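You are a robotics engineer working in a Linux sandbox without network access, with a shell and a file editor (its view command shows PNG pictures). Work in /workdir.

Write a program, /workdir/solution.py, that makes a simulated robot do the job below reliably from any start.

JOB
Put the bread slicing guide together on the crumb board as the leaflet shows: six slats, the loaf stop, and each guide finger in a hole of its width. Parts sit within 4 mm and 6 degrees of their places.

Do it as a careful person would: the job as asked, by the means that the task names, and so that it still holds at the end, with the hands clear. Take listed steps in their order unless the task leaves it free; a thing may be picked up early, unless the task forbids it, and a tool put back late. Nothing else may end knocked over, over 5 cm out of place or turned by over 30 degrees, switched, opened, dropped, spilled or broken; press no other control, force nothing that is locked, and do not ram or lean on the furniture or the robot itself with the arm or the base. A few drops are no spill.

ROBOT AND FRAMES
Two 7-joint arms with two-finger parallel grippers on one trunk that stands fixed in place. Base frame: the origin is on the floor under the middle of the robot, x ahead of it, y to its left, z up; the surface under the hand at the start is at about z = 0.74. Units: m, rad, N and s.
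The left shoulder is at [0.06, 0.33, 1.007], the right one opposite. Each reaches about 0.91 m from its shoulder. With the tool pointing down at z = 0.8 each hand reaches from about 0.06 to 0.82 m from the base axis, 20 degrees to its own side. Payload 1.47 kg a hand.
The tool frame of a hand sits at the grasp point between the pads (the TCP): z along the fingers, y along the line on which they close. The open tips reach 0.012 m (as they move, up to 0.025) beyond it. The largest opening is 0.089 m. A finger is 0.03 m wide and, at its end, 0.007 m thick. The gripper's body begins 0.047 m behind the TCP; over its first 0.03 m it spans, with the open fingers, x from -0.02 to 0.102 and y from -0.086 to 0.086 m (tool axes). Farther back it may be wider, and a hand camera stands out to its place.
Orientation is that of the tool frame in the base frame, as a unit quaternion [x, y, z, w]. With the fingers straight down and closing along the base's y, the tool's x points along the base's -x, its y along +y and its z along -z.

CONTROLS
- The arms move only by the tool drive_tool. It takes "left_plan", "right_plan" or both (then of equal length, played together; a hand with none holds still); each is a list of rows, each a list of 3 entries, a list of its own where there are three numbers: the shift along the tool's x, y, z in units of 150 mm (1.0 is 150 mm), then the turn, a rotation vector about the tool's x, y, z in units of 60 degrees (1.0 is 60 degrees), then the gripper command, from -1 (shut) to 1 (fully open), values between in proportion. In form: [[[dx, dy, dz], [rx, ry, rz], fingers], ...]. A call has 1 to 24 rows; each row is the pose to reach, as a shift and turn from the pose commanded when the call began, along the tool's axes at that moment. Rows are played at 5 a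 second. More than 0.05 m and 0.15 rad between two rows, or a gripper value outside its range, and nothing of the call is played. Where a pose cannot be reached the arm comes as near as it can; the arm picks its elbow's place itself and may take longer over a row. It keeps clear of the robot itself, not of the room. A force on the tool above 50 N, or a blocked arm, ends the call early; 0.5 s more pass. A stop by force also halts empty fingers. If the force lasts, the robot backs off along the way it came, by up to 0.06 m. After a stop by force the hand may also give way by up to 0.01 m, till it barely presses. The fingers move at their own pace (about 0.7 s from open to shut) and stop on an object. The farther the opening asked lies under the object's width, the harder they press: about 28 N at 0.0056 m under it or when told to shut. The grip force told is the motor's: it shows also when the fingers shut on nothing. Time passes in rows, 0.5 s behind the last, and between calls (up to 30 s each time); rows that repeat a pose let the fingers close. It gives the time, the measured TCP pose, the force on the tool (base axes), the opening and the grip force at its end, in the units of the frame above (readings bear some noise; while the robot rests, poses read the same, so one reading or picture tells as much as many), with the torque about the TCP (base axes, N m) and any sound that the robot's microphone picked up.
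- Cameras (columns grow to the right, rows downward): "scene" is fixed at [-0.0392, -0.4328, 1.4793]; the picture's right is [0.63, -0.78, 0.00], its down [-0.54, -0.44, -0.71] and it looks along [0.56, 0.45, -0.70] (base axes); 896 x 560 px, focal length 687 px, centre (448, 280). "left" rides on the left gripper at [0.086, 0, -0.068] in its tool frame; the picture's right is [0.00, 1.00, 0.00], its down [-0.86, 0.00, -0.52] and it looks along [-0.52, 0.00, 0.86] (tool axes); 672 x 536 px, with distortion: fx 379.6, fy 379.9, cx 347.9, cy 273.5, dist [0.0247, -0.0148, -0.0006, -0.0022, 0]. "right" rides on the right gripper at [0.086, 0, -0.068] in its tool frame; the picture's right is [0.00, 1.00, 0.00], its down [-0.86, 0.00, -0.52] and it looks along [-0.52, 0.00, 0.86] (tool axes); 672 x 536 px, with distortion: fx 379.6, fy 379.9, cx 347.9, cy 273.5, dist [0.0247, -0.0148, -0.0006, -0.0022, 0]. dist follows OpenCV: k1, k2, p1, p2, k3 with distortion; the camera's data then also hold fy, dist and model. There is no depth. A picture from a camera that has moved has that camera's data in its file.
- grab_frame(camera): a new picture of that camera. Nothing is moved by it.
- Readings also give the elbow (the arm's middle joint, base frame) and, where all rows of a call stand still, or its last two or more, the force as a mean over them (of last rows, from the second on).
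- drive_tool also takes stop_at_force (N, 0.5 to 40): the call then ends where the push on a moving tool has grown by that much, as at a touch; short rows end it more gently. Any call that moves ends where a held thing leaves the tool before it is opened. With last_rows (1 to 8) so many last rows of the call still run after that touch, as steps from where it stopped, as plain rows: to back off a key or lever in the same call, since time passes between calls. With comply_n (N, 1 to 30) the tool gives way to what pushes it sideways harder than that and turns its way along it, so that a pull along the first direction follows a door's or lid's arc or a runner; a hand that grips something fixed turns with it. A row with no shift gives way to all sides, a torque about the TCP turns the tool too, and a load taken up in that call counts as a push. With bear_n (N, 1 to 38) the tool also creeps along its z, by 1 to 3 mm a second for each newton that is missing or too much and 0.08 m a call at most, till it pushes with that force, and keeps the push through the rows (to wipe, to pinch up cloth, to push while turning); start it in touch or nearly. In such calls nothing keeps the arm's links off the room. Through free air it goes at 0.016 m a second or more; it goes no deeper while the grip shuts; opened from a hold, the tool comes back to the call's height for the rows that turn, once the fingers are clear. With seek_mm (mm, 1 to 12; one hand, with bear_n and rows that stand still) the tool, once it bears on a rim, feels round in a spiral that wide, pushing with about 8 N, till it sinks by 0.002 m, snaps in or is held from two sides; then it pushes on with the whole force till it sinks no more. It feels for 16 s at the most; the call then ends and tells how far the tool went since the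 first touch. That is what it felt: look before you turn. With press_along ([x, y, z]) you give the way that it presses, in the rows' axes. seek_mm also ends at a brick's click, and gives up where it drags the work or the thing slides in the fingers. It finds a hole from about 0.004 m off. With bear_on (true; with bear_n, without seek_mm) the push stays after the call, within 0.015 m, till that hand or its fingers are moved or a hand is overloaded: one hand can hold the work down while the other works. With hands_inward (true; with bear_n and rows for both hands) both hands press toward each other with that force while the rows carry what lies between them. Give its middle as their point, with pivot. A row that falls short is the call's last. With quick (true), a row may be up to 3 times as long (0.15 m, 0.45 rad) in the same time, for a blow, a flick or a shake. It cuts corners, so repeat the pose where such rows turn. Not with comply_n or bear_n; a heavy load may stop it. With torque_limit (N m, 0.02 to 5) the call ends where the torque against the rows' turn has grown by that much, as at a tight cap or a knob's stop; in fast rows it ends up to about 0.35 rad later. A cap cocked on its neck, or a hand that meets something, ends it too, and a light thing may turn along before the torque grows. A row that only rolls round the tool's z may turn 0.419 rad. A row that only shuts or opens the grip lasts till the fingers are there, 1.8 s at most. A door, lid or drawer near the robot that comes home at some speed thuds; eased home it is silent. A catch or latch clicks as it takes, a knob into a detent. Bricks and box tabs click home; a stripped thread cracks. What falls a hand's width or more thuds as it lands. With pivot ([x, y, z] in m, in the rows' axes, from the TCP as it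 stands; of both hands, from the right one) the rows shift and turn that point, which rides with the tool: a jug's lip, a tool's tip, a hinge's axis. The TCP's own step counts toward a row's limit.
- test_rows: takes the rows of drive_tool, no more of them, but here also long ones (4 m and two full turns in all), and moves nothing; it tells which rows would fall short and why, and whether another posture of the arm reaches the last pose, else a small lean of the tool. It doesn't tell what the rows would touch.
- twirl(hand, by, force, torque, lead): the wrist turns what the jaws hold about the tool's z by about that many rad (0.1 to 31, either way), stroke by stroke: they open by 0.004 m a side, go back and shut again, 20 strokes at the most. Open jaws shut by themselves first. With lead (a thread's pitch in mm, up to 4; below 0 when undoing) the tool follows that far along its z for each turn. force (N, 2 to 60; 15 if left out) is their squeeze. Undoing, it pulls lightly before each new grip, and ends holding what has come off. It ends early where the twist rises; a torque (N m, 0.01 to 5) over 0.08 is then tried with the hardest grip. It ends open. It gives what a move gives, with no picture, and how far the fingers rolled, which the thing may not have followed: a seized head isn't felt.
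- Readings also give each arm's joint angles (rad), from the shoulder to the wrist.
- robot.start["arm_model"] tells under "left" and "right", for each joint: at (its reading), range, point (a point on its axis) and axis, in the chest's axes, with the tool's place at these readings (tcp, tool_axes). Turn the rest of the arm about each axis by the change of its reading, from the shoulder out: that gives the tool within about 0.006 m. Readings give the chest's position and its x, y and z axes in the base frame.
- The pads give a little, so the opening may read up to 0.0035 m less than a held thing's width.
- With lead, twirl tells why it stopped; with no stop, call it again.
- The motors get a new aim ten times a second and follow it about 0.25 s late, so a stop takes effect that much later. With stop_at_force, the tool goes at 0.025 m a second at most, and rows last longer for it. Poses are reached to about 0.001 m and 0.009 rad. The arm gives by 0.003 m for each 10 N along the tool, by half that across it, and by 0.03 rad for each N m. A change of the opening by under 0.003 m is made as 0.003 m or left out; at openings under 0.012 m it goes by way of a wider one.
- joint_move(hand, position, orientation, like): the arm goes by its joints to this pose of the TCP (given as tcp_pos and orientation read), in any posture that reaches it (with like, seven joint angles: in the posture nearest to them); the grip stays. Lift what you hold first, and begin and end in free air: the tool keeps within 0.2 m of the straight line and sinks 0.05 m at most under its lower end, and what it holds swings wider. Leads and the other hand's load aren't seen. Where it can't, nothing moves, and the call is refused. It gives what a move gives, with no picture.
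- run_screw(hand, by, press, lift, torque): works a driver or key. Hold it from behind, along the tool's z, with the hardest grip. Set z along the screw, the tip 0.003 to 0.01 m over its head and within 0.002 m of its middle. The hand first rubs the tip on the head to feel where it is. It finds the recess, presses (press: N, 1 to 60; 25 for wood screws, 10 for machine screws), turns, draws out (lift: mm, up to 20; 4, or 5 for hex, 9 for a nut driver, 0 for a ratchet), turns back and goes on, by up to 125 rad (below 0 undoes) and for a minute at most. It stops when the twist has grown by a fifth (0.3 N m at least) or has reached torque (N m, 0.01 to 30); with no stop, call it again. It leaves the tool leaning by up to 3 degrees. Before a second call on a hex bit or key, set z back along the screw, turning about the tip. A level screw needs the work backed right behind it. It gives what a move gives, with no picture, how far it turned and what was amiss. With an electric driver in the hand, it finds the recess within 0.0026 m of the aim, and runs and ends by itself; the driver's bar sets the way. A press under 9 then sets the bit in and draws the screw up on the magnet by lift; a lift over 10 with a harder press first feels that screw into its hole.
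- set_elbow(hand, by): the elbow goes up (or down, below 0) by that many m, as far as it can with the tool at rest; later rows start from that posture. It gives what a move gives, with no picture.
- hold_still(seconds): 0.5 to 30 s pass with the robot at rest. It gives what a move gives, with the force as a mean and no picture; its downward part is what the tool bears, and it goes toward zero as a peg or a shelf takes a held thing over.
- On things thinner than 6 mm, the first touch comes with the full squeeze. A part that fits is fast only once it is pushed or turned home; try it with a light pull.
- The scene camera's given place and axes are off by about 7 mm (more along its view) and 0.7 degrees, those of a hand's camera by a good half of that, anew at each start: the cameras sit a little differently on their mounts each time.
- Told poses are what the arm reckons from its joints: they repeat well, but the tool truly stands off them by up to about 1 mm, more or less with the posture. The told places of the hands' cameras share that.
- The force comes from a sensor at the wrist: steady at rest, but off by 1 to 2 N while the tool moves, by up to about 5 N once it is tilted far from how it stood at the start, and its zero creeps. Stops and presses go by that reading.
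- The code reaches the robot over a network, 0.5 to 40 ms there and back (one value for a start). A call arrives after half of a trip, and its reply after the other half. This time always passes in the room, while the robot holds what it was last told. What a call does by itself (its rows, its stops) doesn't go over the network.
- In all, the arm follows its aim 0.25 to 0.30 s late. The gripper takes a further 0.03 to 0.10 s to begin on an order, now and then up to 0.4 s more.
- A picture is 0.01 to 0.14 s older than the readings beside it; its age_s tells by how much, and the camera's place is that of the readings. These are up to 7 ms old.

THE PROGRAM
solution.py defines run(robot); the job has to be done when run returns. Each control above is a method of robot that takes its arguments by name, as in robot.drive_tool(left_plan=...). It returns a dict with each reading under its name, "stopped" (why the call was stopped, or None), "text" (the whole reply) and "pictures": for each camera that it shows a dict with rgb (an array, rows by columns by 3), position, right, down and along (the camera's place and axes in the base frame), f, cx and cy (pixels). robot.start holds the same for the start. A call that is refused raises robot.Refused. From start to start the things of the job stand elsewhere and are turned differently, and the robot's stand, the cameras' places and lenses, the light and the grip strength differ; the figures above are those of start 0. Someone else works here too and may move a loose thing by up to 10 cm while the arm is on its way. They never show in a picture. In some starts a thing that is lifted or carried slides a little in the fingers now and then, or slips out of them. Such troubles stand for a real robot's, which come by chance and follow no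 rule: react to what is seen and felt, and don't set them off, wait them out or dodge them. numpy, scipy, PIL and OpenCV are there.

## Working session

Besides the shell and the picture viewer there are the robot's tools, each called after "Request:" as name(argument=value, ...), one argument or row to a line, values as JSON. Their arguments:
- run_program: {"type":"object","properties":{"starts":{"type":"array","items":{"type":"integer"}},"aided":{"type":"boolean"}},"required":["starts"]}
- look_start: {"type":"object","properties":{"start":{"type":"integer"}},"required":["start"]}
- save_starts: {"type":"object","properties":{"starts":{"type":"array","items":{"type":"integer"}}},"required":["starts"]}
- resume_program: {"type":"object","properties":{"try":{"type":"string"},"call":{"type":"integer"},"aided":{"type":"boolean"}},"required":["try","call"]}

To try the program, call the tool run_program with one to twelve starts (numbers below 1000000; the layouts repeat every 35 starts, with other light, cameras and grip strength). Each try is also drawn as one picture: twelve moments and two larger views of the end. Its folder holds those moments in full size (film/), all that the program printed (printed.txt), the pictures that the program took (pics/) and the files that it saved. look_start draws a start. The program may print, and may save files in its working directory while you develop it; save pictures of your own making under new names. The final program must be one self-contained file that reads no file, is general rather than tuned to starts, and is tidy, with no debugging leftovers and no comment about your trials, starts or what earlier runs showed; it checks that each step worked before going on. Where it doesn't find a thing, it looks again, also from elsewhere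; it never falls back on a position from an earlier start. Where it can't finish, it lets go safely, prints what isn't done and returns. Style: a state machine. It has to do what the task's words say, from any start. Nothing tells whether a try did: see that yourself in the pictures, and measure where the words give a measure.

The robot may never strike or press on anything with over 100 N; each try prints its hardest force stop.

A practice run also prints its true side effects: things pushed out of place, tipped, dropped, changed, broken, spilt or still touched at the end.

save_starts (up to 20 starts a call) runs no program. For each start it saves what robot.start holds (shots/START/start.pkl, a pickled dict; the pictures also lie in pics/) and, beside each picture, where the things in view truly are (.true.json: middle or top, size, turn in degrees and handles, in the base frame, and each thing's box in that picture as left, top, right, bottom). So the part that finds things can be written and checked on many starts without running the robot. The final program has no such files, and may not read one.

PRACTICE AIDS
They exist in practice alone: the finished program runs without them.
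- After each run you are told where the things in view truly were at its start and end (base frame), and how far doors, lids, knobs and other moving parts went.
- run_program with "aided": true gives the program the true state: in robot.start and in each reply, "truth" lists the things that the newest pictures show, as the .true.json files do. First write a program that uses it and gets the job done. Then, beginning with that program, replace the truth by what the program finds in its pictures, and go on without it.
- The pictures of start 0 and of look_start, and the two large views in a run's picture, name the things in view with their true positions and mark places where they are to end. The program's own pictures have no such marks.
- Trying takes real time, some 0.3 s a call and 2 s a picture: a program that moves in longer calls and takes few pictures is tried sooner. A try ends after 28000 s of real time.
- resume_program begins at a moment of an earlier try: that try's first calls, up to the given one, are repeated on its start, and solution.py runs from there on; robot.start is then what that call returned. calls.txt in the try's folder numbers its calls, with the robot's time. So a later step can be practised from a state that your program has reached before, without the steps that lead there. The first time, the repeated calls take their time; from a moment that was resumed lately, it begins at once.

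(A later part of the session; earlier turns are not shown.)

```bash
cd /workdir && cat src/p5*.py
```

```text
# ---------------------------------------------------------------- planning

TRAVEL_Z = 0.875
HOVER = 0.008
RELEASE_ROOM = 0.008
LEAST_GAP = 0.0012
MAX_TILT = np.radians(62)

Grasps = namedtuple("Grasps", "poses widths patches costs")
Move = namedtuple("Move", "hand part pick opening grasp width seat cost")


@functools.lru_cache(maxsize=None)
def grasps_for(kind, axis, in_row):
    """Ways to hold a part from above while it stands with that axis upright, as tool poses in its own frame.

    With each go the width between the pads, the middle of their patch on the part, and a cost.
    In a row of fingers the jaws have room only across the row.
    """
    stance, half = kind.resting(axis)
    pad = np.array(list(itertools.product(np.arange(-9.5, 10) / 10 * PAD_HALF_WIDTH, [0],
                                          np.arange(-25.5, 0) / 26 * PAD_LENGTH)))
    cell = 2 * PAD_HALF_WIDTH * PAD_LENGTH / len(pad)
    sets = []
    for heading in np.pi / 2 * np.arange(0, 4, 2 if in_row else 1):
        ahead = np.array([np.cos(heading), np.sin(heading), 0])
        width, span = 2 * np.abs(np.cross(UP, ahead)) @ half, np.abs(ahead) @ half
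        if width > MAX_OPENING - RELEASE_ROOM:
            continue
        offsets = np.arange(-12, 13) * max(0.002, span / 8)
        lean, depth, offset = np.array(list(itertools.product(
            np.radians(np.arange(-30, 61, 10)), (0.0085, 0.013, 0.019, 0.026), offsets))).T
        height = 2 * half[2] - depth + PAD_HALF_WIDTH * np.abs(np.sin(lean))
        tips = tool_pose(offset[:, None] * ahead + height[:, None] * UP, heading, lean)
        tips = invert(stance) @ tips
        points = pad @ np.swapaxes(tips[:, :3, :3], 1, 2) + tips[:, None, :3, 3]
        touching = (np.abs(points) < kind.half - 0.0005).all(2)
        area = np.maximum(touching.sum(1), 0.1) * cell
        patches = (points * touching[..., None]).sum(1) * cell / area[:, None]
        poses = tips @ pose(-UP * tip_of(width))
        costs = (0.4 * np.abs(lean) + 0.8 * np.maximum(-lean, 0) + 60e-6 / area
                 + 8 * length((patches @ stance[:3, :3].T)[:, :2]) + 4 * np.abs(offset))
        behind = Boxes(*(field[4:] for field in hand_boxes(width + 0.004)))
        good = (area > 45e-6) & (depth < 2 * half[2] - 0.002) & (kind.boxes.clearance(behind, poses) > 0)
        sets.append([field[good] for field in (poses, np.full(len(poses), width), patches, costs)])
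    return Grasps(*(np.concatenate(field) for field in zip(*sets)))


def grasps_at(seat):
    return grasps_for(seat.kind, seat.axis, seat.step is not None and seat.kind in FINGERS)


def yaw_and_tilt(tool):
    """Splits a tool's turn away from fingers down into a turn about the vertical and a tilt."""
    turn = tool @ invert(FINGERS_DOWN)
    yaw = np.arctan2(turn[1, 0] - turn[0, 1], turn[0, 0] + turn[1, 1])
    return yaw, turn_of(pose(turn=-UP * yaw) @ turn)


def straight(start, goal):
    """Closely spaced poses on the straight way from one pose to another."""
    distance, angle = difference(start, goal)
    shares = np.linspace(0, 1, int(max(distance / 0.008, angle / 0.04)) + 2)[:, None]
    turns = pose(turn=shares * turn_of(invert(start) @ goal))
    return shifted(start @ turns, shares * (goal[:3, 3] - start[:3, 3]))


def drawn_in(hand, tools):
    """The poses, moved level toward the shoulder where the arm is too short for them."""
    for _ in range(4):
        span = hand.posture(tools).wrist - hand.shoulder
        level = span * [1, 1, 0]
        excess = length(level) - np.sqrt(np.maximum((MAX_STRETCH - 0.001) ** 2 - span[..., 2] ** 2, 0))
        tools = shifted(tools, -np.maximum(excess, 0)[..., None] * unit(level))
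    return tools


def free_room(hand, tools, body, obstacles):
    """Least gap from the obstacles to hand and forearm, for each of the tool poses."""
    return np.minimum(obstacles.clearance(body, tools), obstacles.gaps(hand.posture(tools).forearm, FOREARM_HALF))


def route(hand, start, goal, body, obstacles):
    """A clear way in three legs (up, across, down) for a body of boxes on the tool, or None."""
    (first_yaw, first_tilt), (last_yaw, last_tilt) = yaw_and_tilt(start), yaw_and_tilt(goal)
    turn = wrap(last_yaw - first_yaw)
    share = np.linspace(0, 1, 64)[:, None]
    bulge = np.sin(np.pi * share)
    line = start[:3, 3] + share * (goal[:3, 3] - start[:3, 3])
    tilts = first_tilt + share * (last_tilt - first_tilt)
    for height, detour, sweep in itertools.product(TRAVEL_Z + np.array([0, 0.05, -0.04, -0.08]), (0, 0.5, 1),
                                                   (turn, turn - np.copysign(2 * np.pi, turn))):
        places = line + 0.1 * detour * bulge * unit((hand.shoulder - line) * [1, 1, 0])
        across = (pose(places, UP * (first_yaw + share * sweep)) @ pose(turn=tilts * (1 - detour * bulge))
                  @ FINGERS_DOWN)
        across[:, 2, 3] += np.maximum(height - body.lowest(across), 0)
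        legs = [drawn_in(hand, leg) for leg in (straight(start, across[0]), across, straight(across[-1], goal))]
        path = np.concatenate(legs)
        if hand.posture(path).reachable().all():
            aside = np.minimum(*(length((path - end)[:, :2, 3]) + 0.1 * difference(end, path)[1] for end in (start, goal)))
            if (free_room(hand, path, body, obstacles) > np.minimum(0.0005 + 0.4 * aside, 0.012)).all():
                return legs
    return None


def over_seat(seat, tools):
    """From the tool poses at which a part sits in a seat, those at which it hovers over it."""
    return shifted(tools, UP * (seat.depth + HOVER))


def out_of_place(part, tools):
    """From the tool poses at which a part is gripped, those at which it has just been lifted free."""
    return shifted(tools, UP * ((part.seat.depth if part.seat else 0) + HOVER))


def before_grip(part, tool, opening):
    """The pose over a grip at which the fingertips are still clear of the part."""
    top = part.position[2] + np.abs(part.pose[2, :3]) @ part.kind.half
    return shifted(tool, UP * max(top + 0.012 - jaw_boxes(opening).lowest(tool), 0))


def loaded(kind, grasp, width):
    """Boxes of a hand with a part in it."""
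    return Boxes.join([hand_boxes(width), kind.boxes.at(invert(grasp))])


class Planner:
    """Chooses which part goes next, by which hand and which grasp."""

    # Turns (yaw, roll) of the tool against a part's faces. Being light, the part follows the closing jaws.
    SQUARE = np.zeros((1, 2))
    ASKEW = np.radians(list(itertools.product((0, -10, 10, -20, 20, -30, 30, -40, 40, -50, 50), (0, -10, 10))))

    def __init__(self, scene, hands):
        self.scene, self.hands = scene, hands

    def obstacles(self, hand, *left_out):
        others = [PALM.grown(0.04).at(other.home) for other in self.hands if other is not hand]
        return Boxes.join([self.scene.boxes(*left_out), TABLE.boxes] + others)

    def due_seats(self):
        """The open seats of the leaflet's first unfinished step. A row of fingers grows without gaps."""
        open_seats = self.scene.open_seats()
        row = [seat for seat in self.scene.seats if seat.step == open_seats[0].step]
        taken = [index for index, seat in enumerate(row) if seat not in open_seats]
        return [seat for index, seat in enumerate(row) if seat in open_seats and (
            seat.kind not in FINGERS or not taken or index - 1 in taken or index + 1 in taken)]

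    def next_move(self):
        """A move that seats a part, or else one that lays a part where it can be gripped better."""
        pairs = self.ranked_pairs()
        for skews in (self.SQUARE, self.ASKEW):
            for part, seat in pairs:
                move = self.best_move(part, seat, skews)
                if move:
                    return move
        for skews in (self.SQUARE, self.ASKEW):
            for part, seat in pairs:
                move = self.relay(part, seat, skews)
                if move:
                    return move
        raise Setback("no way was found to bring the next part to its seat")

    def ranked_pairs(self):
        """Parts and due seats, first those pairs that leave the arms' reach enough for the other seats."""
        due, ranked = self.due_seats(), []
        for kind in dict.fromkeys(seat.kind for seat in due):
            seats = [seat for seat in self.scene.open_seats() if seat.kind is kind]
            parts = [part for part in self.scene.spare_parts() if part.kind is kind]
            costs = np.array([[self.rough_cost(part, seat) for seat in seats] for part in parts])
            for (row, part), (column, seat) in itertools.product(enumerate(parts), enumerate(seats)):
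                if seat in due:
                    rest = np.delete(np.delete(costs, row, 0), column, 1)
                    total = costs[row, column] + rest[linear_sum_assignment(rest)].sum()
                    regret = total - costs[linear_sum_assignment(costs)].sum()
                    ranked.append((regret + 0.1 * costs[row, column] + part.failures, part, seat))
        return [(part, seat) for _, part, seat in sorted(ranked, key=lambda entry: entry[0])]

    def rough_cost(self, part, seat):
        """The cost of bringing a part to a seat, by reach alone; more if that takes a second grip or hand."""
        costs = [5.0]
        for hand in self.hands:
            if hand.reaches(over_seat(seat, seat.pose @ grasps_at(seat).poses)).any():
                regrip = 2.5 + length(part.position - hand.shoulder) if part.position[1] * hand.side > 0 else 5.0
                costs.append(self.candidates(hand, part, seat, self.SQUARE)[0].min(initial=regrip))
        return min(costs)

    def candidates(self, hand, part, seat, skews):
        """Costs, grasp numbers and tool poses for the grip, of all that the arm reaches at both ends."""
        grasps = grasps_at(seat)
        places = seat.pose @ grasps.poses
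        numbers = np.flatnonzero(hand.reaches(places) & hand.reaches(over_seat(seat, places)))
        sides = part.pose @ part.kind.symmetries[:, None]
        picks = (sides @ grasps.poses[numbers]).reshape(-1, 4, 4)
        patches = (sides @ pose(grasps.patches[numbers]))[..., :3, 3].reshape(-1, 3)
        numbers = np.tile(numbers, len(sides))
        steep = picks[:, 2, 2] < -np.cos(MAX_TILT)
        picks, patches, numbers = picks[steep], patches[steep], numbers[steep]
        found = []
        for yaw, roll in skews[:1] if part.seat else skews:
            turn = pose(turn=UP * yaw) @ pose(turn=roll * unit(np.cross(picks[:, :3, 1], UP)))
            tools = pose(patches) @ turn @ pose(-patches) @ picks
            good = hand.reaches(tools) & hand.reaches(out_of_place(part, tools))
            costs = (grasps.costs[numbers] + 0.3 * np.arccos(-tools[:, 2, 2].clip(-1, 1)) + 2 * abs(yaw) + 3 * abs(roll)
                     + hand.strain(tools) + hand.strain(places[numbers]))
            found.append((costs[good], numbers[good], tools[good]))
        return [np.concatenate(field) for field in zip(*found)]

    def best_move(self, part, seat, skews):
        moves = [self.move_by(hand, part, seat, skews) for hand in self.hands]
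        return min(filter(None, moves), key=lambda move: move.cost, default=None)

    def move_by(self, hand, part, seat, skews):
        """The cheapest clear way for one hand to bring a part to a seat, or None."""
        grasps, others = grasps_at(seat), self.obstacles(hand, part)
        if self.scene.boxes(part, seat.holder).gaps(seat.pose, seat.kind.half) < LEAST_GAP:
            return None
        costs, numbers, picks = self.candidates(hand, part, seat, skews)
        tries = 0
        for batch in np.array_split(np.argsort(costs), len(costs) // 300 + 1):
            moves = []
            for width in np.unique(grasps.widths[numbers[batch]]):
                chosen = batch[grasps.widths[numbers[batch]] == width]
                room = self.room_to_release(hand, seat.pose @ grasps.poses[numbers[chosen]], width, others)
                chosen, room = chosen[room > LEAST_GAP], room[room > LEAST_GAP]
                openings, pick_room = self.room_to_grip(hand, part, picks[chosen], width, others)
                tight = 0.0006 / room + 0.0006 / np.maximum(pick_room, 1e-6)
                moves += [Move(hand, part, invert(part.pose) @ picks[index], opening, grasps.poses[numbers[index]],
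                               width, seat, costs[index] + extra)
                          for index, opening, gap, extra in zip(chosen, openings, pick_room, tight) if gap > LEAST_GAP]
            for move in sorted(moves, key=lambda move: move.cost)[:4]:
                if self.has_route(move, others):
                    return move
                tries += 1
            if tries > 12:
                break
        return None

    @staticmethod
    def room_to_release(hand, tools, width, others):
        return np.minimum(free_room(hand, tools, hand_boxes(width), others),
                          others.clearance(hand_boxes(width + RELEASE_ROOM), tools))

    @staticmethod
    def room_to_grip(hand, part, tools, width, others):
        """For each tool pose the best opening to come down with, and the gap that it leaves."""
        openings = np.minimum(width + np.array([0.020, 0.014, 0.009, 0.030, 0.042, 0.060]), MAX_OPENING)
        everything = Boxes.join([others, part.boxes])
        rooms = np.array([everything.clearance(jaw_boxes(opening), tools) for opening in openings])
        best = np.minimum(rooms, 0.005).argmax(0)
        return openings[best], np.minimum(rooms.max(0), free_room(hand, tools, hand_boxes(width), others))

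    def has_route(self, move, others):
        hand, part, pick = move.hand, move.part, move.part.pose @ move.pick
        return (route(hand, out_of_place(part, pick), over_seat(move.seat, move.seat.pose @ move.grasp),
                      loaded(part.kind, move.grasp, move.width), others)
                and route(hand, hand.home, before_grip(part, pick, move.opening), hand_boxes(move.opening),
                          self.obstacles(hand)))

    def placement(self, hand, part, wanted):
        """A move for a part that is in the hand already: to the wanted seat, another due one or a resting place."""
        others = self.obstacles(hand, part)
        seats = [seat for seat in [wanted] + self.due_seats() if seat and seat.kind is part.kind]
        for seat in itertools.chain(seats, self.resting_places(part)):
            if self.scene.boxes(part, seat.holder).gaps(seat.pose, seat.kind.half) < LEAST_GAP:
                continue
            grasps = part.kind.symmetries @ invert(hand.load.pose)
            tools = seat.pose @ grasps
            good = ((tools[:, 2, 2] < -np.cos(MAX_TILT + 0.2)) & hand.posture(tools).reachable()
                    & (self.room_to_release(hand, tools, hand.opening, others) > 0.0002))
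            for grasp in sorted(grasps[good], key=lambda grasp: difference(hand.pose, seat.pose @ grasp)[1]):
                if route(hand, hand.pose, over_seat(seat, seat.pose @ grasp), hand.body(), others):
                    return Move(hand, part, None, None, grasp, hand.opening, seat, 0.0)
        raise Setback(f"no place was found for the {part.kind.name} in the {hand.name} hand")

    def relay(self, part, seat, skews):
        """The first of two moves that bring a part to a seat by way of a resting place."""
        parts = self.scene.parts
        for rest in self.resting_places(part):
            if not any(len(self.candidates(hand, part, rest, skews)[0]) for hand in self.hands):
                continue
            resting = Thing(part.kind, rest.pose, None if rest.holder is TABLE else rest)
            if self.rough_cost(resting, seat) < 2.5:
                first = self.best_move(part, rest, skews)
                self.scene.parts = [resting if other is part else other for other in parts]
                second = first and self.best_move(resting, seat, self.SQUARE)
                self.scene.parts = parts
                if second:
                    return first
        return None

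    def resting_places(self, part):
        """Empty holes of the racks that take the part, then clear spots of the table, the nearest first."""
        kind, scene = part.kind, self.scene
        holes = [Seat(hole.holder, kind, hole.floor) for hole in scene.empty_holes()
                 if kind in FINGERS and hole.kind.half[0] >= kind.half[0]]
        others = scene.boxes(part)
        spots = [Seat(TABLE, kind, invert(TABLE.pose) @ pose(spot, UP * yaw), axis=axis)
                 for spot in scene.chart.roomy_spots(0.08) for yaw in np.pi * np.arange(4) / 4
                 for axis in ((2, 1) if kind is STOP else (2,))]
        spots = [spot for spot in spots if others.gaps(spot.pose, kind.half) > 0.025]

        def distance(place):
            return length(place.pose[:3, 3] - scene.board.position + [0.1, 0, 0]) + 0.2 * (place.axis != 2)

        return sorted(holes, key=distance) + sorted(spots, key=distance)[:120]
```

```bash
cd /workdir && cat src/p6*.py src/p7*.py src/dev.py
```

```text
# ---------------------------------------------------------------- moving a hand

class Hand:
    """One arm with its gripper and camera."""

    def __init__(self, robot, name, side):
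        self.robot, self.name, self.side = robot, name, side
        self.shoulder = np.array(robot.start["chest position"]) + [0.06, 0.33 * side, 0]
        self.read(robot.start)
        self.asked_opening = MAX_OPENING
        self.load = None
        self.told_mount = invert(self.pose) @ told_camera(robot.start["pictures"][name])
        self.mount_error = np.eye(4)
        self.table_tint, self.table_light = None, 110.0
        self.home = self.viewpoint(0.50, 0.45 * side)

    def read(self, reply):
        turn = Rotation.from_quat(reply[self.name + "_orientation"]).as_rotvec()
        self.pose = pose(reply[self.name + "_tcp_pos"], turn)
        self.opening = reply[self.name + "_gripper_width"]
        self.joints = np.array(reply[self.name + "_joint angles"])
        self.elbow = np.array(reply[self.name + "_elbow"])
        self.stopped = reply["stopped"]

    def body(self):
        """Boxes of the hand and of what it holds, in the tool frame."""
        return Boxes.join([hand_boxes(self.opening), self.load.boxes if self.load else NO_BOXES])

    def posture(self, tools):
        return Posture(self.shoulder, tools)

    def reaches(self, tools):
        return self.posture(tools).reachable(slack=1)

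    def strain(self, tools):
        """A cost that grows as the arm nears its full stretch."""
        return 4 * np.maximum(self.posture(tools).stretch - 0.6, 0)

    def heading_to(self, x, y):
        return np.arctan2(y - self.shoulder[1], x - self.shoulder[0])

    def viewpoint(self, x, y, heading=None):
        """The tool pose at which the camera looks straight down from high over a spot."""
        tool = tool_pose((0, 0, 0), self.heading_to(x, y) if heading is None else heading, CAMERA_PITCH)
        return shifted(tool, [x, y, 1.16] - (tool @ self.told_mount)[:3, 3])

    def view_of(self, point, height, turn, lean):
        """The tool pose at which the camera looks at a point from a height, turned away from the arm's own heading."""
        tool = tool_pose((0, 0, 0), self.heading_to(*point[:2]) + turn, lean)
        camera = tool @ self.told_mount
        return drawn_in(self, shifted(tool, point + camera[:3, 2] * height / camera[2, 2] - camera[:3, 3]))

    def twisted(self):
        """Whether the joints have wandered from the posture with the elbow up."""
        return np.abs(self.joints - self.posture(self.pose).joints(self.side)).max() > 0.6

    def look(self, past_load=True):
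        """A new picture, in which the jaws count as unseen, and with past_load also what they hold."""
        hidden = [jaw_boxes(self.opening).grown(0.0012)]
        if past_load and self.load:
            hidden.append(self.load.boxes.grown(0.003))
        return Shot(self, self.robot.grab_frame(camera=self.name)["pictures"][self.name], Boxes.join(hidden))

    def drive(self, poses, **options):
        steps = invert(self.pose) @ np.asarray(poses)
        fingers = float(np.clip(2 * self.asked_opening / MAX_OPENING - 1, -1, 1))
        rows = [[(shift / 0.15).tolist(), (turn / np.radians(60)).tolist(), fingers]
                for shift, turn in zip(steps[:, :3, 3], turn_of(steps))]
        self.read(self.robot.drive_tool(**{self.name + "_plan": rows}, **options))

    def follow(self, path, pace=0.04):
        """Goes along a path, by about pace (m) a row, and comes to rest at its end."""
        distances, angles = difference(path[:-1], path[1:])
        clock = np.concatenate([[0], np.cumsum(np.maximum(distances / pace, angles / 0.125) + 1e-6)])
        times = np.linspace(0, clock[-1], int(clock[-1]) + 2)[1:]
        spots = np.interp(times, clock, np.arange(len(path)))
        before = np.minimum(spots.astype(int), len(path) - 2)
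        steps, shares = invert(path[before]) @ path[before + 1], (spots - before)[:, None]
        rows = path[before] @ pose(shares * steps[:, :3, 3], shares * turn_of(steps))
        for part in np.array_split(np.concatenate([rows, rows[-1:]]), len(rows) // 23 + 1):
            self.drive(part)
            distance, angle = difference(self.pose, part[-1])
            if self.stopped or distance > 0.012 or angle > 0.06:
                raise Setback(f"the {self.name} hand did not get there: {self.stopped or 'it fell short'}")

    def travel(self, goal, obstacles):
        """Goes up, across and down to the goal, clear of the obstacles."""
        legs = route(self, self.pose, goal, self.body(), obstacles)
        if not legs:
            raise Setback(f"no clear way was found for the {self.name} hand")
        for leg, pace in zip(legs, (0.025, 0.04, 0.025)):
            distance, angle = difference(leg[0], leg[-1])
            if distance > 0.002 or angle > 0.02:
                self.follow(leg, pace)

    def rise(self):
        """Goes straight up, over all that stands on the table."""
        lift = TRAVEL_Z - self.body().lowest(self.pose)
        if lift > 0.002:
            self.follow(drawn_in(self, straight(self.pose, shifted(self.pose, UP * lift))), pace=0.025)

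    def settle(self, goal, tolerance=0.0004):
        """Takes out what is left between the pose reached and the goal."""
        for _ in range(3):
            distance, angle = difference(self.pose, goal)
            if distance < tolerance and angle < 8 * tolerance:
                return
            self.follow(straight(self.pose, goal), pace=0.02)

    def feel(self, goal, force):
        """Goes straight to the goal, slowly; tells whether something stopped it on the way."""
        count = int(difference(self.pose, goal)[0] / 0.02) + 1
        step = invert(self.pose) @ goal
        shares = np.arange(1, count + 1)[:, None] / count
        self.drive(self.pose @ pose(shares * step[:3, 3], shares * turn_of(step)), stop_at_force=force)
        return bool(self.stopped)

    def set_opening(self, opening):
        if opening != self.asked_opening:
            self.asked_opening = opening
            self.drive([self.pose] * 2)

    def swing_to(self, goal):
        """Goes to a pose in free air by the joints, which brings the elbow back up."""
        self.read(self.robot.joint_move(hand=self.name, position=goal[:3, 3].tolist(),
                                        orientation=Rotation.from_matrix(goal[:3, :3]).as_quat().tolist(),
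                                        like=self.posture(goal).joints(self.side)))


# ---------------------------------------------------------------- the job

SURVEY_SPOTS = ((0.50, 0.45), (0.76, 0.42), (0.70, 0.10), (0.48, 0.10))
MAX_SETBACKS = 8
TOUCH, PUSH = 5.0, 7.0
IN_HAND = np.array([0.001, 0.0005, 0.001, 0.005, 0.012, 0.005])
SLID_IN_HAND = np.array([0.006, 0.0005, 0.006, 0.005, 0.1, 0.005])


class Job:
    """The state machine. Each state is a method that does one step, checks it and returns the next state."""

    def __init__(self, robot):
        self.robot = robot
        self.hands = [Hand(robot, "left", 1), Hand(robot, "right", -1)]
        self.scene = Scene()
        self.planner = Planner(self.scene, self.hands)
        self.move, self.shots = None, []
        self.calibrated = False
        self.surveys = self.setbacks = self.jams = 0

    def run(self):
        state = self.start
        while state:
            try:
                state = state()
            except (Setback, self.robot.Refused) as trouble:
                print(f"{state.__name__}: {trouble}")
                self.setbacks += 1
                state = self.recover if self.setbacks <= MAX_SETBACKS else self.give_up

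    # ---- finding things

    def start(self):
        for hand in self.hands:
            hand.swing_to(hand.home)
        return self.survey

    def survey(self):
        """Takes pictures of the whole table, each time from somewhat different places."""
        aside = 0.04 * min(self.surveys, 1) * np.array([np.cos(2.4 * self.surveys), np.sin(2.4 * self.surveys)])
        self.surveys += 1
        self.shots = []
        for hand in self.hands:
            for x, y in SURVEY_SPOTS + aside:
                hand.follow(drawn_in(hand, straight(hand.pose, hand.viewpoint(x, y * hand.side))))
                self.shots.append(hand.look())
            hand.follow(straight(hand.pose, hand.home))
        return self.locate if self.calibrated else self.calibrate

    def calibrate(self):
        """Looks closely at the board from all round, to learn how the cameras sit on the hands."""
        guesses = self.scene.board_guesses(self.shots)
        middle = guesses[0][:3, 3]
        for hand in self.hands:
            for turn, lean in ((-1.9, 0), (0, 0.35), (1.9, 0)):
                hand.travel(hand.view_of(middle, 0.255, turn, lean), TABLE.boxes)
                self.shots.append(hand.look())
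            hand.travel(hand.home, TABLE.boxes)
        fit, errors = max((calibration(self.hands, guess, self.shots) for guess in guesses),
                          key=lambda result: result[0].support)
        if fit.support < 0.8:
            raise Setback("the pictures of the board do not agree")
        for hand, error in zip(self.hands, errors):
            hand.mount_error = error
        for shot in self.shots:
            shot.classify()
        self.calibrated = True
        return self.locate

    def locate(self):
        held = [hand.load.kind for hand in self.hands if hand.load]
        self.scene.find_board(self.shots)
        self.scene.find_the_rest(self.shots, held)
        missing = [kind.name for kind in PARTS if self.scene.missing(kind)]
        if missing:
            raise Setback("not found: " + ", ".join(missing))
        return self.choose

    # ---- bringing a part to its seat

    def choose(self):
        self.jams = 0
        if self.move and self.move.hand.load:
            self.move = self.planner.placement(self.move.hand, self.move.part, None)
            return self.carry
        if not self.scene.open_seats():
            return self.inspect
        self.move = self.planner.next_move()
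        for hand in self.hands:
            if hand is not self.move.hand or hand.twisted():
                self.send_home(hand)
        return self.approach

    def approach(self):
        """Goes over the part, and makes sure on the way down that it still lies there."""
        hand, part = self.move.hand, self.move.part
        over = before_grip(part, part.pose @ self.move.pick, self.move.opening)
        high = drawn_in(hand, shifted(over, UP * max(TRAVEL_Z - hand_boxes(MAX_OPENING).lowest(over), 0)))
        hand.travel(high, self.planner.obstacles(hand))
        hand.set_opening(MAX_OPENING)
        self.confirm(part, hand.look())
        hand.set_opening(self.move.opening)
        hand.follow(drawn_in(hand, straight(hand.pose, before_grip(part, part.pose @ self.move.pick, self.move.opening))),
                    pace=0.025)
        return self.grip

    def confirm(self, part, shot):
        rack = part.seat.holder if part.seat else None
        if rack:
            self.scene.update(rack, [shot])
        if not (self.scene.update(part, [shot], IN_SEAT if rack else FLAT) and self.scene.shows(part, [shot])):
            raise Setback(f"the {part.kind.name} is not where it was")

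    def grip(self):
        hand, part, move = self.move.hand, self.move.part, self.move
        pick = part.pose @ move.pick
        hand.settle(before_grip(part, pick, move.opening))
        if hand.feel(pick, TOUCH):
            part.failures += 1
            raise Setback(f"the hand met something on its way to the {part.kind.name}")
        hand.settle(pick)
        hand.set_opening(0)
        if not -0.004 < hand.opening - move.width < 0.003:
            part.failures += 1
            raise Setback(f"the jaws did not close on the {part.kind.name}")
        hand.load = Thing(part.kind, invert(move.grasp))
        lifted = out_of_place(part, hand.pose)
        self.scene.parts.remove(part)
        if hand.feel(lifted, 12):
            raise Setback(f"the {part.kind.name} did not come free: {hand.stopped}")
        return self.carry

    def carry(self):
        """Brings the part close to its seat, and measures there how it lies in the hand."""
        hand, seat = self.move.hand, self.move.seat
        for view in self.load_views():
            hand.travel(view, self.planner.obstacles(hand))
            self.check_hold()
            shot = hand.look(past_load=False)
            if self.measure_load(shot):
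                self.find_holder(shot)
                self.move = self.planner.placement(hand, self.move.part, seat)
                hand.load.pose = invert(self.move.grasp)
                return self.align if self.move.seat is seat else self.carry
        raise Setback(f"the {hand.load.kind.name} cannot be made out in the hand")

    def load_views(self):
        """Poses near the seat, first those at which the held part stands out best from what lies behind it."""
        hand, kind = self.move.hand, self.move.part.kind
        hover = over_seat(self.move.seat, self.move.seat.pose @ invert(hand.load.pose))
        high = shifted(hover, UP * max(TRAVEL_Z - hand.body().lowest(hover), 0))
        views = drawn_in(hand, high @ pose(np.outer((0, 0.05, -0.05, 0.1, -0.1), (0, 1, 0))))
        boxes = self.scene.boxes()
        alike = Boxes(*(field[boxes.colours == kind.colour] for field in boxes)).grown(0.004)

        def blur(view):
            outline = carry(view @ hand.load.pose, kind.corners)
            hits = alike.entries((view @ hand.told_mount)[:3, 3], outline)
            return np.isfinite(hits).any(1).mean() + 3 * length(view[:3, 3] - high[:3, 3])

        return sorted(views[hand.posture(views).reachable()], key=blur)

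    def check_hold(self):
        if self.move.hand.opening < self.move.width - 0.005:
            raise Setback(f"the {self.move.part.kind.name} has left the hand")

    def measure_load(self, shot):
        load = self.move.hand.load
        for spread, reaches in ((IN_HAND, (6, 4, 2)), (SLID_IN_HAND, (24, 12, 6, 3, 2))):
            fit = measure(load.kind, shot.tool @ load.pose, [shot], self.scene.boxes(), spread, reaches, shot.tool)
            if fit.support > 0.8:
                load.pose = invert(shot.tool) @ fit.pose
                return True
        return False

    def find_holder(self, shot):
        holder, hand = self.move.seat.holder, self.move.hand
        if holder is not TABLE and not self.scene.update(holder, [shot], extra=hand.load.boxes.at(shot.tool)):
            raise Setback(f"the {holder.kind.name} is not where it was")

    def align(self):
        """Holds the part just over its seat, by a picture taken from right there."""
        hand, seat, grasp = self.move.hand, self.move.seat, self.move.grasp
        hand.travel(over_seat(seat, seat.pose @ grasp), self.planner.obstacles(hand))
        self.find_holder(hand.look())
        hand.settle(over_seat(seat, seat.pose @ grasp))
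        self.check_hold()
        return self.insert

    def insert(self):
        """Lowers the part till it bears, and checks that it does so on the floor of its seat."""
        hand, seat = self.move.hand, self.move.seat
        seated = seat.pose @ self.move.grasp
        hand.feel(shifted(seated, -UP * 0.004), PUSH)
        self.check_hold()
        if hand.pose[2, 3] - seated[2, 3] < 0.004:
            return self.release
        hand.follow(straight(hand.pose, over_seat(seat, seated)), pace=0.02)
        self.jams += 1
        if self.jams > 3:
            raise Setback(f"the {seat.kind.name} does not go into its seat")
        return self.carry

    def release(self):
        """Lets go, draws back, and checks in a picture that the part has stayed."""
        hand, part, seat = self.move.hand, self.move.part, self.move.seat
        hand.set_opening(self.move.width + RELEASE_ROOM)
        hand.load = None
        part.pose, part.seat = seat.pose, None if seat.holder is TABLE else seat
        self.scene.parts.append(part)
        hand.rise()
        if not self.scene.shows(part, [hand.look()]):
            raise Setback(f"the {part.kind.name} has not stayed where it was put")
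        if seat.step:
            self.setbacks = 0
        return self.choose

    # ---- ending, and coping with setbacks

    def send_home(self, hand):
        if difference(hand.pose, hand.home)[0] > 0.01:
            hand.travel(hand.home, self.planner.obstacles(hand))
        if not hand.load and hand.twisted():
            hand.swing_to(hand.home)

    def inspect(self):
        for hand in self.hands:
            self.send_home(hand)
        print("The slicing guide is put together.")
        return None

    def recover(self):
        """Gets the hands clear, to look at everything anew."""
        for hand in self.hands:
            if hand.load and hand.opening < self.move.width - 0.005:
                hand.load = None
            if not hand.load and hand.asked_opening == 0:
                hand.set_opening(hand.opening + RELEASE_ROOM)
            hand.rise()
            hand.travel(hand.home, TABLE.boxes)
            if not hand.load:
                hand.set_opening(MAX_OPENING)
                hand.swing_to(hand.home)
        return self.survey

    def give_up(self):
        print("Not done: " + ", ".join(f"{seat.kind.name} (step {seat.step})" for seat in self.scene.open_seats()))
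        return None


def run(robot):
    Job(robot).run()


# ================================================================ development hooks (left out of the final build)
import pickle as _pk, time as _tm, copy as _cp, traceback as _tb
np.set_printoptions(precision=2, suppress=True, linewidth=200)
_D = dict(n=0, log=open('dev.txt', 'w'), truth=None, t=0, pics=[], job=None, state='', pic=None)
def _log(*a):
    print('[%d %.0fs]' % (_D['n'], _D['t']), *a, file=_D['log'], flush=True)
def _watch(truth, call):
    j = _D['job']; seen = _D.setdefault('seen', [])
    if j is None: return
    held = None
    for h in j.hands:
        if h.load:
            c = [t for t in truth if t['name'].replace('board slat', 'slat') == h.load.kind.name]
            want = (h.pose @ h.load.pose)[:3, 3]
            held = min(c, key=lambda t: length(want - t['centre']), default=None)
            if held and length(want - held['centre']) > .03: held = None
            if held and call == 'grab_frame': _log('  T held', carry(invert(h.pose), np.array(held['centre'])) * 1e3, 'believed', h.load.pose[:3, 3] * 1e3, 'tilt', held.get('tilt'))
    for t in truth:
        key = (t['name'], np.array(t['centre']))
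        if t is not held and not any(n == key[0] and length(c - key[1]) < .0025 for n, c in seen):
            seen.append(key)
            if _D['n'] > 36 and not any(length(p.position - key[1]) < .003 for p in j.scene.parts): _log('  T NEW', t['name'], t['centre'], 'yaw', t.get('yaw'), 'tilt', t.get('tilt'))
class _Robot:
    def __init__(s, r): s.r, s.start, s.Refused = r, r.start, r.Refused
    def __getattr__(s, name):
        def call(**k):
            _D['n'] += 1
            R = getattr(s.r, name)(**k); _D['t'] = R.get('time', _D['t'])
            if R.get('truth'): _D['truth'] = R['truth']; _watch(R['truth'], name)
            if R.get('stopped') and 'changed by as much' not in R['stopped']: _log('  stopped:', R['stopped'][:250])
            if 'heard' in R.get('text', '') or 'sound' in R.get('text', ''): _log('  text:', [l for l in R['text'].split('\n') if 'heard' in l or 'sound' in l])
            if name != 'grab_frame': _D['last'] = R
            return R
        return call
def _vec(T): return np.r_[T[:3, 3] * 1e3, np.degrees(turn_of(T))]
def _snap(job):
    sc = job.scene
    return [(t.kind.name, t.pose.copy(), None if t.seat is None else t.seat.step or 0) for t in [sc.board] + sc.fixtures + sc.racks + sc.parts]
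_look = Hand.look
def _look2(self, *a, **k):
    s = _look(self, *a, **k); j = _D['job']
    _D['pics'].append(dict(n=_D['n'], hand=self.name, state=_D['state'], opening=self.opening, hidden=tuple(s.hidden), mount_error=self.mount_error, told_mount=self.told_mount,
                           load=self.load and (self.load.kind.name, self.load.pose.copy()), scene=_snap(j), truth=_D['truth'], tint=self.table_tint, light=self.table_light,
                           part=j.move and (j.move.part.kind.name, j.move.part.pose.copy())))
    _pk.dump(_D['pics'], open('pics.pkl', 'wb')); return s
Hand.look = _look2
_measure = measure
def measure(kind, guess, shots, *a, **k):
    f = _measure(kind, guess, shots, *a, **k)
    if _D['state'] not in ('locate', 'calibrate'): _log('  measure', kind.name, _vec(invert(guess) @ f.pose), 'support %.2f of %d' % (f.support, f.count))
    return f
def _wrap(name):
    f = getattr(Job, name)
    def g(self):
        _D['state'] = name; _D['job'] = self; t = _tm.process_time()
        try: r = f(self)
        except Exception as e:
            _log(name, 'RAISED', repr(e)); raise
        m = self.move; x = ''
        if name == 'choose' and m and r.__name__ != 'inspect':
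            T = m.seat.pose @ m.grasp
            x = '%s %s at %s -> step %s %s lean %.0f cost %.2f open %s grasp %s' % (m.hand.name, m.part.kind.name, m.part.position.round(3).tolist(), m.seat.step, m.seat.local[:2, 3] * 1e3, np.degrees(np.arccos(-T[2, 2].clip(-1, 1))), m.cost, m.opening, m.grasp[:3, 3] * 1e3)
            if m.pick is not None: x += ' skew %.0f' % np.degrees(min(difference(m.pick, s @ m.grasp)[1] for s in m.part.kind.symmetries))
        if name == 'grip': x = 'width %.1f' % (m.hand.opening * 1e3) + ' joints off ' + str(m.hand.joints - m.hand.posture(m.hand.pose).joints(m.hand.side))
        if name == 'locate': x = 'board ' + str(_vec(self.scene.board.pose)) + ' parts %d' % len(self.scene.parts)
        _log(name, '(%.1f)' % (_tm.process_time() - t), x); return r
    g.__name__ = name; setattr(Job, name, g)
for _n in 'start survey calibrate locate choose approach grip carry align insert release inspect recover give_up'.split(): _wrap(_n)
_feel = Hand.feel
def _feel2(self, goal, force):
    r = _feel(self, goal, force); L = _D['last']
    if _D['state'] == 'insert' or r: _log('  feel: off goal', (self.pose - goal)[:3, 3] * 1e3, 'force', np.array(L[self.name + '_force']), 'width %.1f' % (self.opening * 1e3))
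    return r
Hand.feel = _feel2
def run(robot):
    try: Job(_Robot(robot)).run()
    except Exception:
        _log(_tb.format_exc()); raise
```

```bash
cd /workdir && cat off.py t7.py t10.py
```

```text
# offline harness (dev only)
import pickle,glob,json,sys,time
for _f in sorted(glob.glob('/workdir/src/p[0-9]*.py')): exec(compile(open(_f).read(),_f,'exec'))
np.set_printoptions(precision=4,suppress=True,linewidth=170)
class FakeRobot:
    class Refused(Exception): pass
    def __init__(s,n): s.start=pickle.load(open(f'/workdir/shots/{n%35}/start.pkl','rb'))
def load_survey(run):
    n=int(run.split('start')[-1]); r=FakeRobot(n)
    hands=[Hand(r,'left',1),Hand(r,'right',-1)]; shots=[]
    for name,op,P,*rest in pickle.load(open(f'/workdir/runs/{run}/survey.pkl','rb')):
        h=hands[name=='right']; h.opening=op; shots.append(Shot(h,P,jaw_boxes(op).grown(.0012)))
    return n,hands,shots
def truth(n):
    th={}
    for c in ['scene','left','right']:
        for t in json.load(open(f'/workdir/shots/{n%35}/pics/000_{c}.true.json'))['things']: th[(t['name'],tuple(t['centre']))]=t
    return list(th.values())
PAL=np.array([(0,0,0),(200,120,60),(30,40,130),(60,200,240),(255,255,255),(80,80,80)],np.uint8)
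def grid(ims,cols,sc=1,name='r'):
    ims=[cv2.resize(i,None,fx=sc,fy=sc,interpolation=cv2.INTER_AREA if sc<1 else cv2.INTER_CUBIC) for i in ims]
    while len(ims)%cols: ims.append(np.zeros_like(ims[0]))
    cv2.imwrite(f'/workdir/pics/{name}.png',np.vstack([np.hstack(ims[i:i+cols]) for i in range(0,len(ims),cols)]))
def bgr(s): return s.image[...,::-1].astype(np.uint8).copy()
SIGNS=np.array(list(itertools.product((-1,1),repeat=3)))
def draw(im,s,kind,place,col=(0,0,255),k=1):
    c=carry(place,SIGNS*kind.half)
    if carry(invert(s.camera),c)[:,2].min()<.01: return
    for i in range(8):
        for j in range(i):
            if abs(SIGNS[i]-SIGNS[j]).sum()==2:
                p=(s.project(np.linspace(c[i],c[j],8))+.5)*k-.5
                cv2.polylines(im,[(p*8).astype(np.int32)],False,col,1,cv2.LINE_AA,3)
def yaw_of(T): return np.degrees(np.arctan2(T[1,0],T[0,0]))
NONE=Boxes(np.zeros((0,4,4)),np.zeros((0,3)),np.zeros(0,int))
RUNS=['006_start1','006_start3']+[f'007_start{n}' for n in (5,6,11,14,16,19,26,29,33,23)]
def load_cal(run):
    n,hands,shots=load_survey(run); B,E=pickle.load(open('/workdir/cals.pkl','rb'))[run]
    for h,e in zip(hands,E): h.mount_error=e
    return n,hands,shots,B
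def show_edges(s,kind,place,blockers=None,reach=2,k=4,W=640,H=480,centre=None):
    im=cv2.resize(bgr(s),None,fx=k,fy=k,interpolation=cv2.INTER_CUBIC)
    pts,pix,nrm,found,_=s.find_edges(kind,place,NONE if blockers is None else blockers,reach)
    for p,q,n,f in zip(s.project(carry(place,pts)),pix,nrm,found):
        a=tuple(((p+.5)*k).astype(int)); b=tuple(((q+.5)*k).astype(int))
        if f: cv2.line(im,a,b,(0,255,255)); cv2.circle(im,b,2,(0,255,0) if abs(dot(p-q,n))<1.2 else (0,255,255),-1)
        cv2.circle(im,a,1,(0,0,255) if f else (255,0,255),-1 if f else 2)
    u,v=np.clip(s.project(place[:3,3] if centre is None else centre),0,[671,535]); u,v=int(u*k),int(v*k)
    return np.pad(im,((H//2,H//2),(W//2,W//2),(0,0)))[v:v+H,u:u+W]
KN={'board slat':SLAT,'loaf stop':STOP,'narrow guide finger':NARROW,'medium guide finger':MEDIUM,'wide guide finger':WIDE,'crumb board':BOARD}
def true_scene(n):
    r=FakeRobot(n); hands=[Hand(r,'left',1),Hand(r,'right',-1)]; sc=Scene(); T=truth(n)
    P=lambda t:pose(t['centre'],UP*np.radians(t['yaw']))
    sc.board.pose=[P(t) for t in T if t['name']=='crumb board'][0]
    sc.parts=[Thing(KN[t['name']],P(t)) for t in T if t['name'] in('board slat','loaf stop')]
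    L=[t for t in T if 'narrow' in t['name'] and t['centre'][1]>0.05]; R=[t for t in T if 'finger' in t['name'] and t['centre'][1]<0.05]
    a=np.radians(L[0]['yaw']); c=np.mean([t['centre'] for t in L],0)-.06*np.array([np.cos(a),np.sin(a),0]); d=np.mean([t['centre'] for t in R],0)
    for c,a,kinds in((c,a,(WIDE,MEDIUM,MEDIUM,WIDE,NARROW,NARROW)),(d,np.radians(R[0]['yaw']),(NARROW,MEDIUM,WIDE,NARROW,WIDE,MEDIUM))):
        rack=Thing(RACK,pose([c[0],c[1],.754],UP*a)); sc.racks.append(rack)
        for (x,y),k in zip(RACK_HOLES,kinds):
            s=Seat(rack,k,pose((x,y,RACK_FLOOR))); sc.rack_seats.append(s); sc.parts.append(Thing(k,s.pose,s))
    foot=pickle.load(open('/workdir/leaflets.pkl','rb')).get(n)
    if foot is None:
        front=max(carry(p.pose,p.kind.corners)[:,0].max() for p in sc.parts+sc.racks+[sc.board] if abs(p.position[1])<.27)
        foot=pose((front+.115,0,.743))
    sc.fixtures=[Thing(LEAFLET_FOOT,foot),Thing(LEAFLET,foot@LEAFLET_ON_FOOT)]
    sc.chart=Chart.__new__(Chart); sc.chart.grid=np.stack(np.meshgrid(Chart.XS,Chart.YS,TABLE_Z,indexing='ij'),-1)[:,:,0]
    x0=min(carry(p.pose,p.kind.corners)[:,0].min() for p in sc.parts+[sc.board])-.02; g=sc.chart.grid
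    sc.chart.table=((g[...,0]>x0)&(g[...,0]<x0+.72)&(abs(g[...,1])<.6)).astype(np.float32)
    return sc,hands

ALLK={k.name:k for k in (SLAT,STOP,NARROW,MEDIUM,WIDE,BOARD,RACK,LEAFLET,LEAFLET_FOOT)}
class Run:
    def __init__(s,run):
        s.dir=f'/workdir/runs/{run}'; s.n=int(run.split('start')[-1].split('_')[0])
        s.P=pickle.load(open(s.dir+'/pics.pkl','rb'))
        s.files=sorted((f for f in glob.glob(s.dir+'/pics/*.png') if '/000_' not in f and 'scene' not in f),key=lambda f:int(f.split('/')[-1].split('_')[0]))[-len(s.P):]
        r=FakeRobot(s.n); s.hands=[Hand(r,'left',1),Hand(r,'right',-1)]
    def idx(s,n): return [i for i,p in enumerate(s.P) if p['n']==n][0]
    def between(s,a,b): return [s.shot(p['n']) for p in s.P if a<=p['n']<=b]
    def rec(s,n): return s.P[s.idx(n)]
    def shot(s,n):
        i=s.idx(n); p=s.P[i]; pic=json.load(open(s.files[i][:-3]+'json')); pic={k:np.array(v) if isinstance(v,list) else v for k,v in pic.items()}
        pic['rgb']=cv2.imread(s.files[i])[...,::-1]
        h=s.hands[p['hand']=='right']; h.told_mount=p['told_mount']; h.mount_error=p['mount_error']; h.opening=p['opening']; h.table_tint=p['tint']; h.table_light=p['light']
        return Shot(h,pic,Boxes(*p['hidden']))
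    def scene(s,n):
        sc=Scene()
        for name,T,step in s.rec(n)['scene']:
            k=ALLK[name]
            if k is BOARD: sc.board.pose=T
            elif k is RACK: sc.racks.append(Thing(k,T))
            elif k in PARTS:
                seat=min((q for q in sc.seats if q.kind is k),key=lambda q:length(q.pose[:3,3]-T[:3,3])) if step else None
                sc.parts.append(Thing(k,T,seat))
            else: sc.fixtures.append(Thing(k,T))
        return sc
def edges_full(s,kind,place,blockers=None,reach=2,k=1.5,im=None):
    if im is None: im=cv2.resize(bgr(s),None,fx=k,fy=k,interpolation=cv2.INTER_CUBIC)
    pts,pix,nrm,found,_=s.find_edges(kind,place,NONE if blockers is None else blockers,reach)
    for p,q,n,f in zip(s.project(carry(place,pts)),pix,nrm,found):
        a=tuple(((p+.5)*k).astype(int)); b=tuple(((q+.5)*k).astype(int))
        if f: cv2.line(im,a,b,(0,255,255)); cv2.circle(im,b,2,(0,255,0) if abs(dot(p-q,n))<1.2 else (0,255,255),-1)
        else: cv2.circle(im,a,2,(255,0,255),-1)
    return im
from off import *
import off
def report(name,sc,T,t):
    errs=[]
    for tt in T:
        c=[p for p in sc.parts+[sc.board] if p.kind.name==tt['name'].replace('board slat','slat')]
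        p=min(c,key=lambda p:length(p.position-tt['centre']),default=None)
        errs.append(99 if p is None else length(p.position-tt['centre'])*1e3)
    print(name,'racks',len(sc.racks),'missing',[k.name for k in sc.missing()],'strays',len(sc.strays()),'seated',19-len(sc.open_seats()),'suspects',len(sc.suspects),'maxerr %.1f'%max(errs),T[np.argmax(errs)]['name'],'%.1f s'%(time.time()-t),flush=True)
if __name__=='__main__':
  for run in RUNS[int(sys.argv[1])::2]:
    n,hands,shots,B=load_cal(run)
    for s in shots: s.classify()
    sc=Scene(); sc.board.pose=B; t=time.time(); sc.review(shots); report(n,sc,truth(n),t)
from off import *
t=time.time()
for n in map(int,sys.argv[1:]):
    sc,hands=true_scene(n); pl=Planner(sc,hands); t=time.time(); o=[]
    while sc.open_seats():
        try: m=pl.next_move()
        except Setback as e: o.append('FAIL '+str([(s.kind.name,s.step) for s in pl.due_seats()])+str([p.position[:2].round(3) for p in sc.spare_parts() if p.kind in [s.kind for s in pl.due_seats()]])); break
        pick=m.part.pose@m.pick; lean=np.degrees(np.arccos(-(m.seat.pose@m.grasp)[2,2].clip(-1,1)))
        skew=min(difference(m.pick,s@m.grasp)[1] for s in m.part.kind.symmetries)
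        o.append('%s%s%.0f'%(m.part.kind.name[0],m.hand.name[0].upper(),lean)+('*%.0f'%np.degrees(skew) if skew>.01 else '')+('' if m.seat.step else '(relay)'))
        m.part.pose,m.part.seat=m.seat.pose,(m.seat if m.seat.holder is not TABLE else None)
    print(n,'%.0fs'%(time.time()-t),*o,flush=True)
```

```bash
cd /workdir && ls runs && for r in runs/009_*; do echo == $r; grep -n -A2 "left the tool" $r/dev.txt | cut -c1-260 | head -12; done
```

```text
002_start1
004_start0
005_start0
006_start1
006_start3
007_start11
007_start14
007_start16
007_start19
007_start23
007_start26
007_start29
007_start33
007_start5
007_start6
008_start0
008_start1
009_start1
009_start10
009_start11
009_start12
009_start13
009_start2
009_start3
009_start4
009_start5
009_start6
009_start7
009_start8
== runs/009_start1
== runs/009_start10
== runs/009_start11
157:[262 381s]   stopped: stopped in row 14 (right hand): the held thing left the tool; the commanded pose is now the measured one
158-[262 381s]   text: ['heard: thud']
159:[262 381s] recover RAISED Setback('the right hand did not get there: stopped in row 14 (right hand): the held thing left the tool; the commanded pose is now the measured one')
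160-[267 388s] recover (0.0) 
161-[285 410s] survey (0.3) 
== runs/009_start12
== runs/009_start13
157:[172 255s]   stopped: stopped in row 16 (right hand): the held thing left the tool; the commanded pose is now the measured one
158:[172 255s] carry RAISED Setback('the right hand did not get there: stopped in row 16 (right hand): the held thing left the tool; the commanded pose is now the measured one')
159-[177 264s] recover (0.0) 
160-[195 284s] survey (0.3) 
== runs/009_start2
140:[165 242s]   stopped: stopped in row 9 (left hand): the held thing left the tool; the commanded pose is now the measured one
141-[165 242s]   text: ['heard: thud']
142:[165 242s] survey RAISED Setback('the left hand did not get there: stopped in row 9 (left hand): the held thing left the tool; the commanded pose is now the measured one')
143-[170 252s] recover (0.0) 
144-[188 273s] survey (0.3) 
== runs/009_start3
11:[53 96s]   stopped: stopped in row 4 (left hand): the held thing left the tool; the commanded pose is now the measured one
12-[53 96s]   text: ['heard: thud']
13:[53 96s] carry RAISED Setback('the left hand did not get there: stopped in row 4 (left hand): the held thing left the tool; the commanded pose is now the measured one')
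14-[58 103s] recover (0.0) 
15-[76 123s] survey (0.3) 
== runs/009_start4
== runs/009_start5
== runs/009_start6
== runs/009_start7
38:[85 138s]   stopped: stopped in row 7 (right hand): the held thing left the tool; the commanded pose is now the measured one
39-[85 138s]   text: ['heard: thud']
40:[85 138s] carry RAISED Setback('the right hand did not get there: stopped in row 7 (right hand): the held thing left the tool; the commanded pose is now the measured one')
41-[86 140s]   T NEW board slat [0.53, -0.181, 0.746] yaw -163.0 tilt 0
42-[91 149s] recover (0.0) 
--
226:[386 562s]   stopped: stopped in row 10 (right hand): the held thing left the tool; the commanded pose is now the measured one
227-[386 562s]   text: ['heard: thud']
228:[386 562s] carry RAISED Setback('the right hand did not get there: stopped in row 10 (right hand): the held thing left the tool; the commanded pose is now the measured one')
229-[387 563s]   T NEW medium guide finger [0.531, -0.076, 0.749] yaw 68.0 tilt 90
230-[392 572s] recover (0.0) 
== runs/009_start8
189:[346 487s]   stopped: stopped in row 5 (left hand): the held thing left the tool; the commanded pose is now the measured one
190:[346 487s] carry RAISED Setback('the left hand did not get there: stopped in row 5 (left hand): the held thing left the tool; the commanded pose is now the measured one')
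191-[353 497s] recover (0.0) 
192-[371 518s] survey (0.3) 
```

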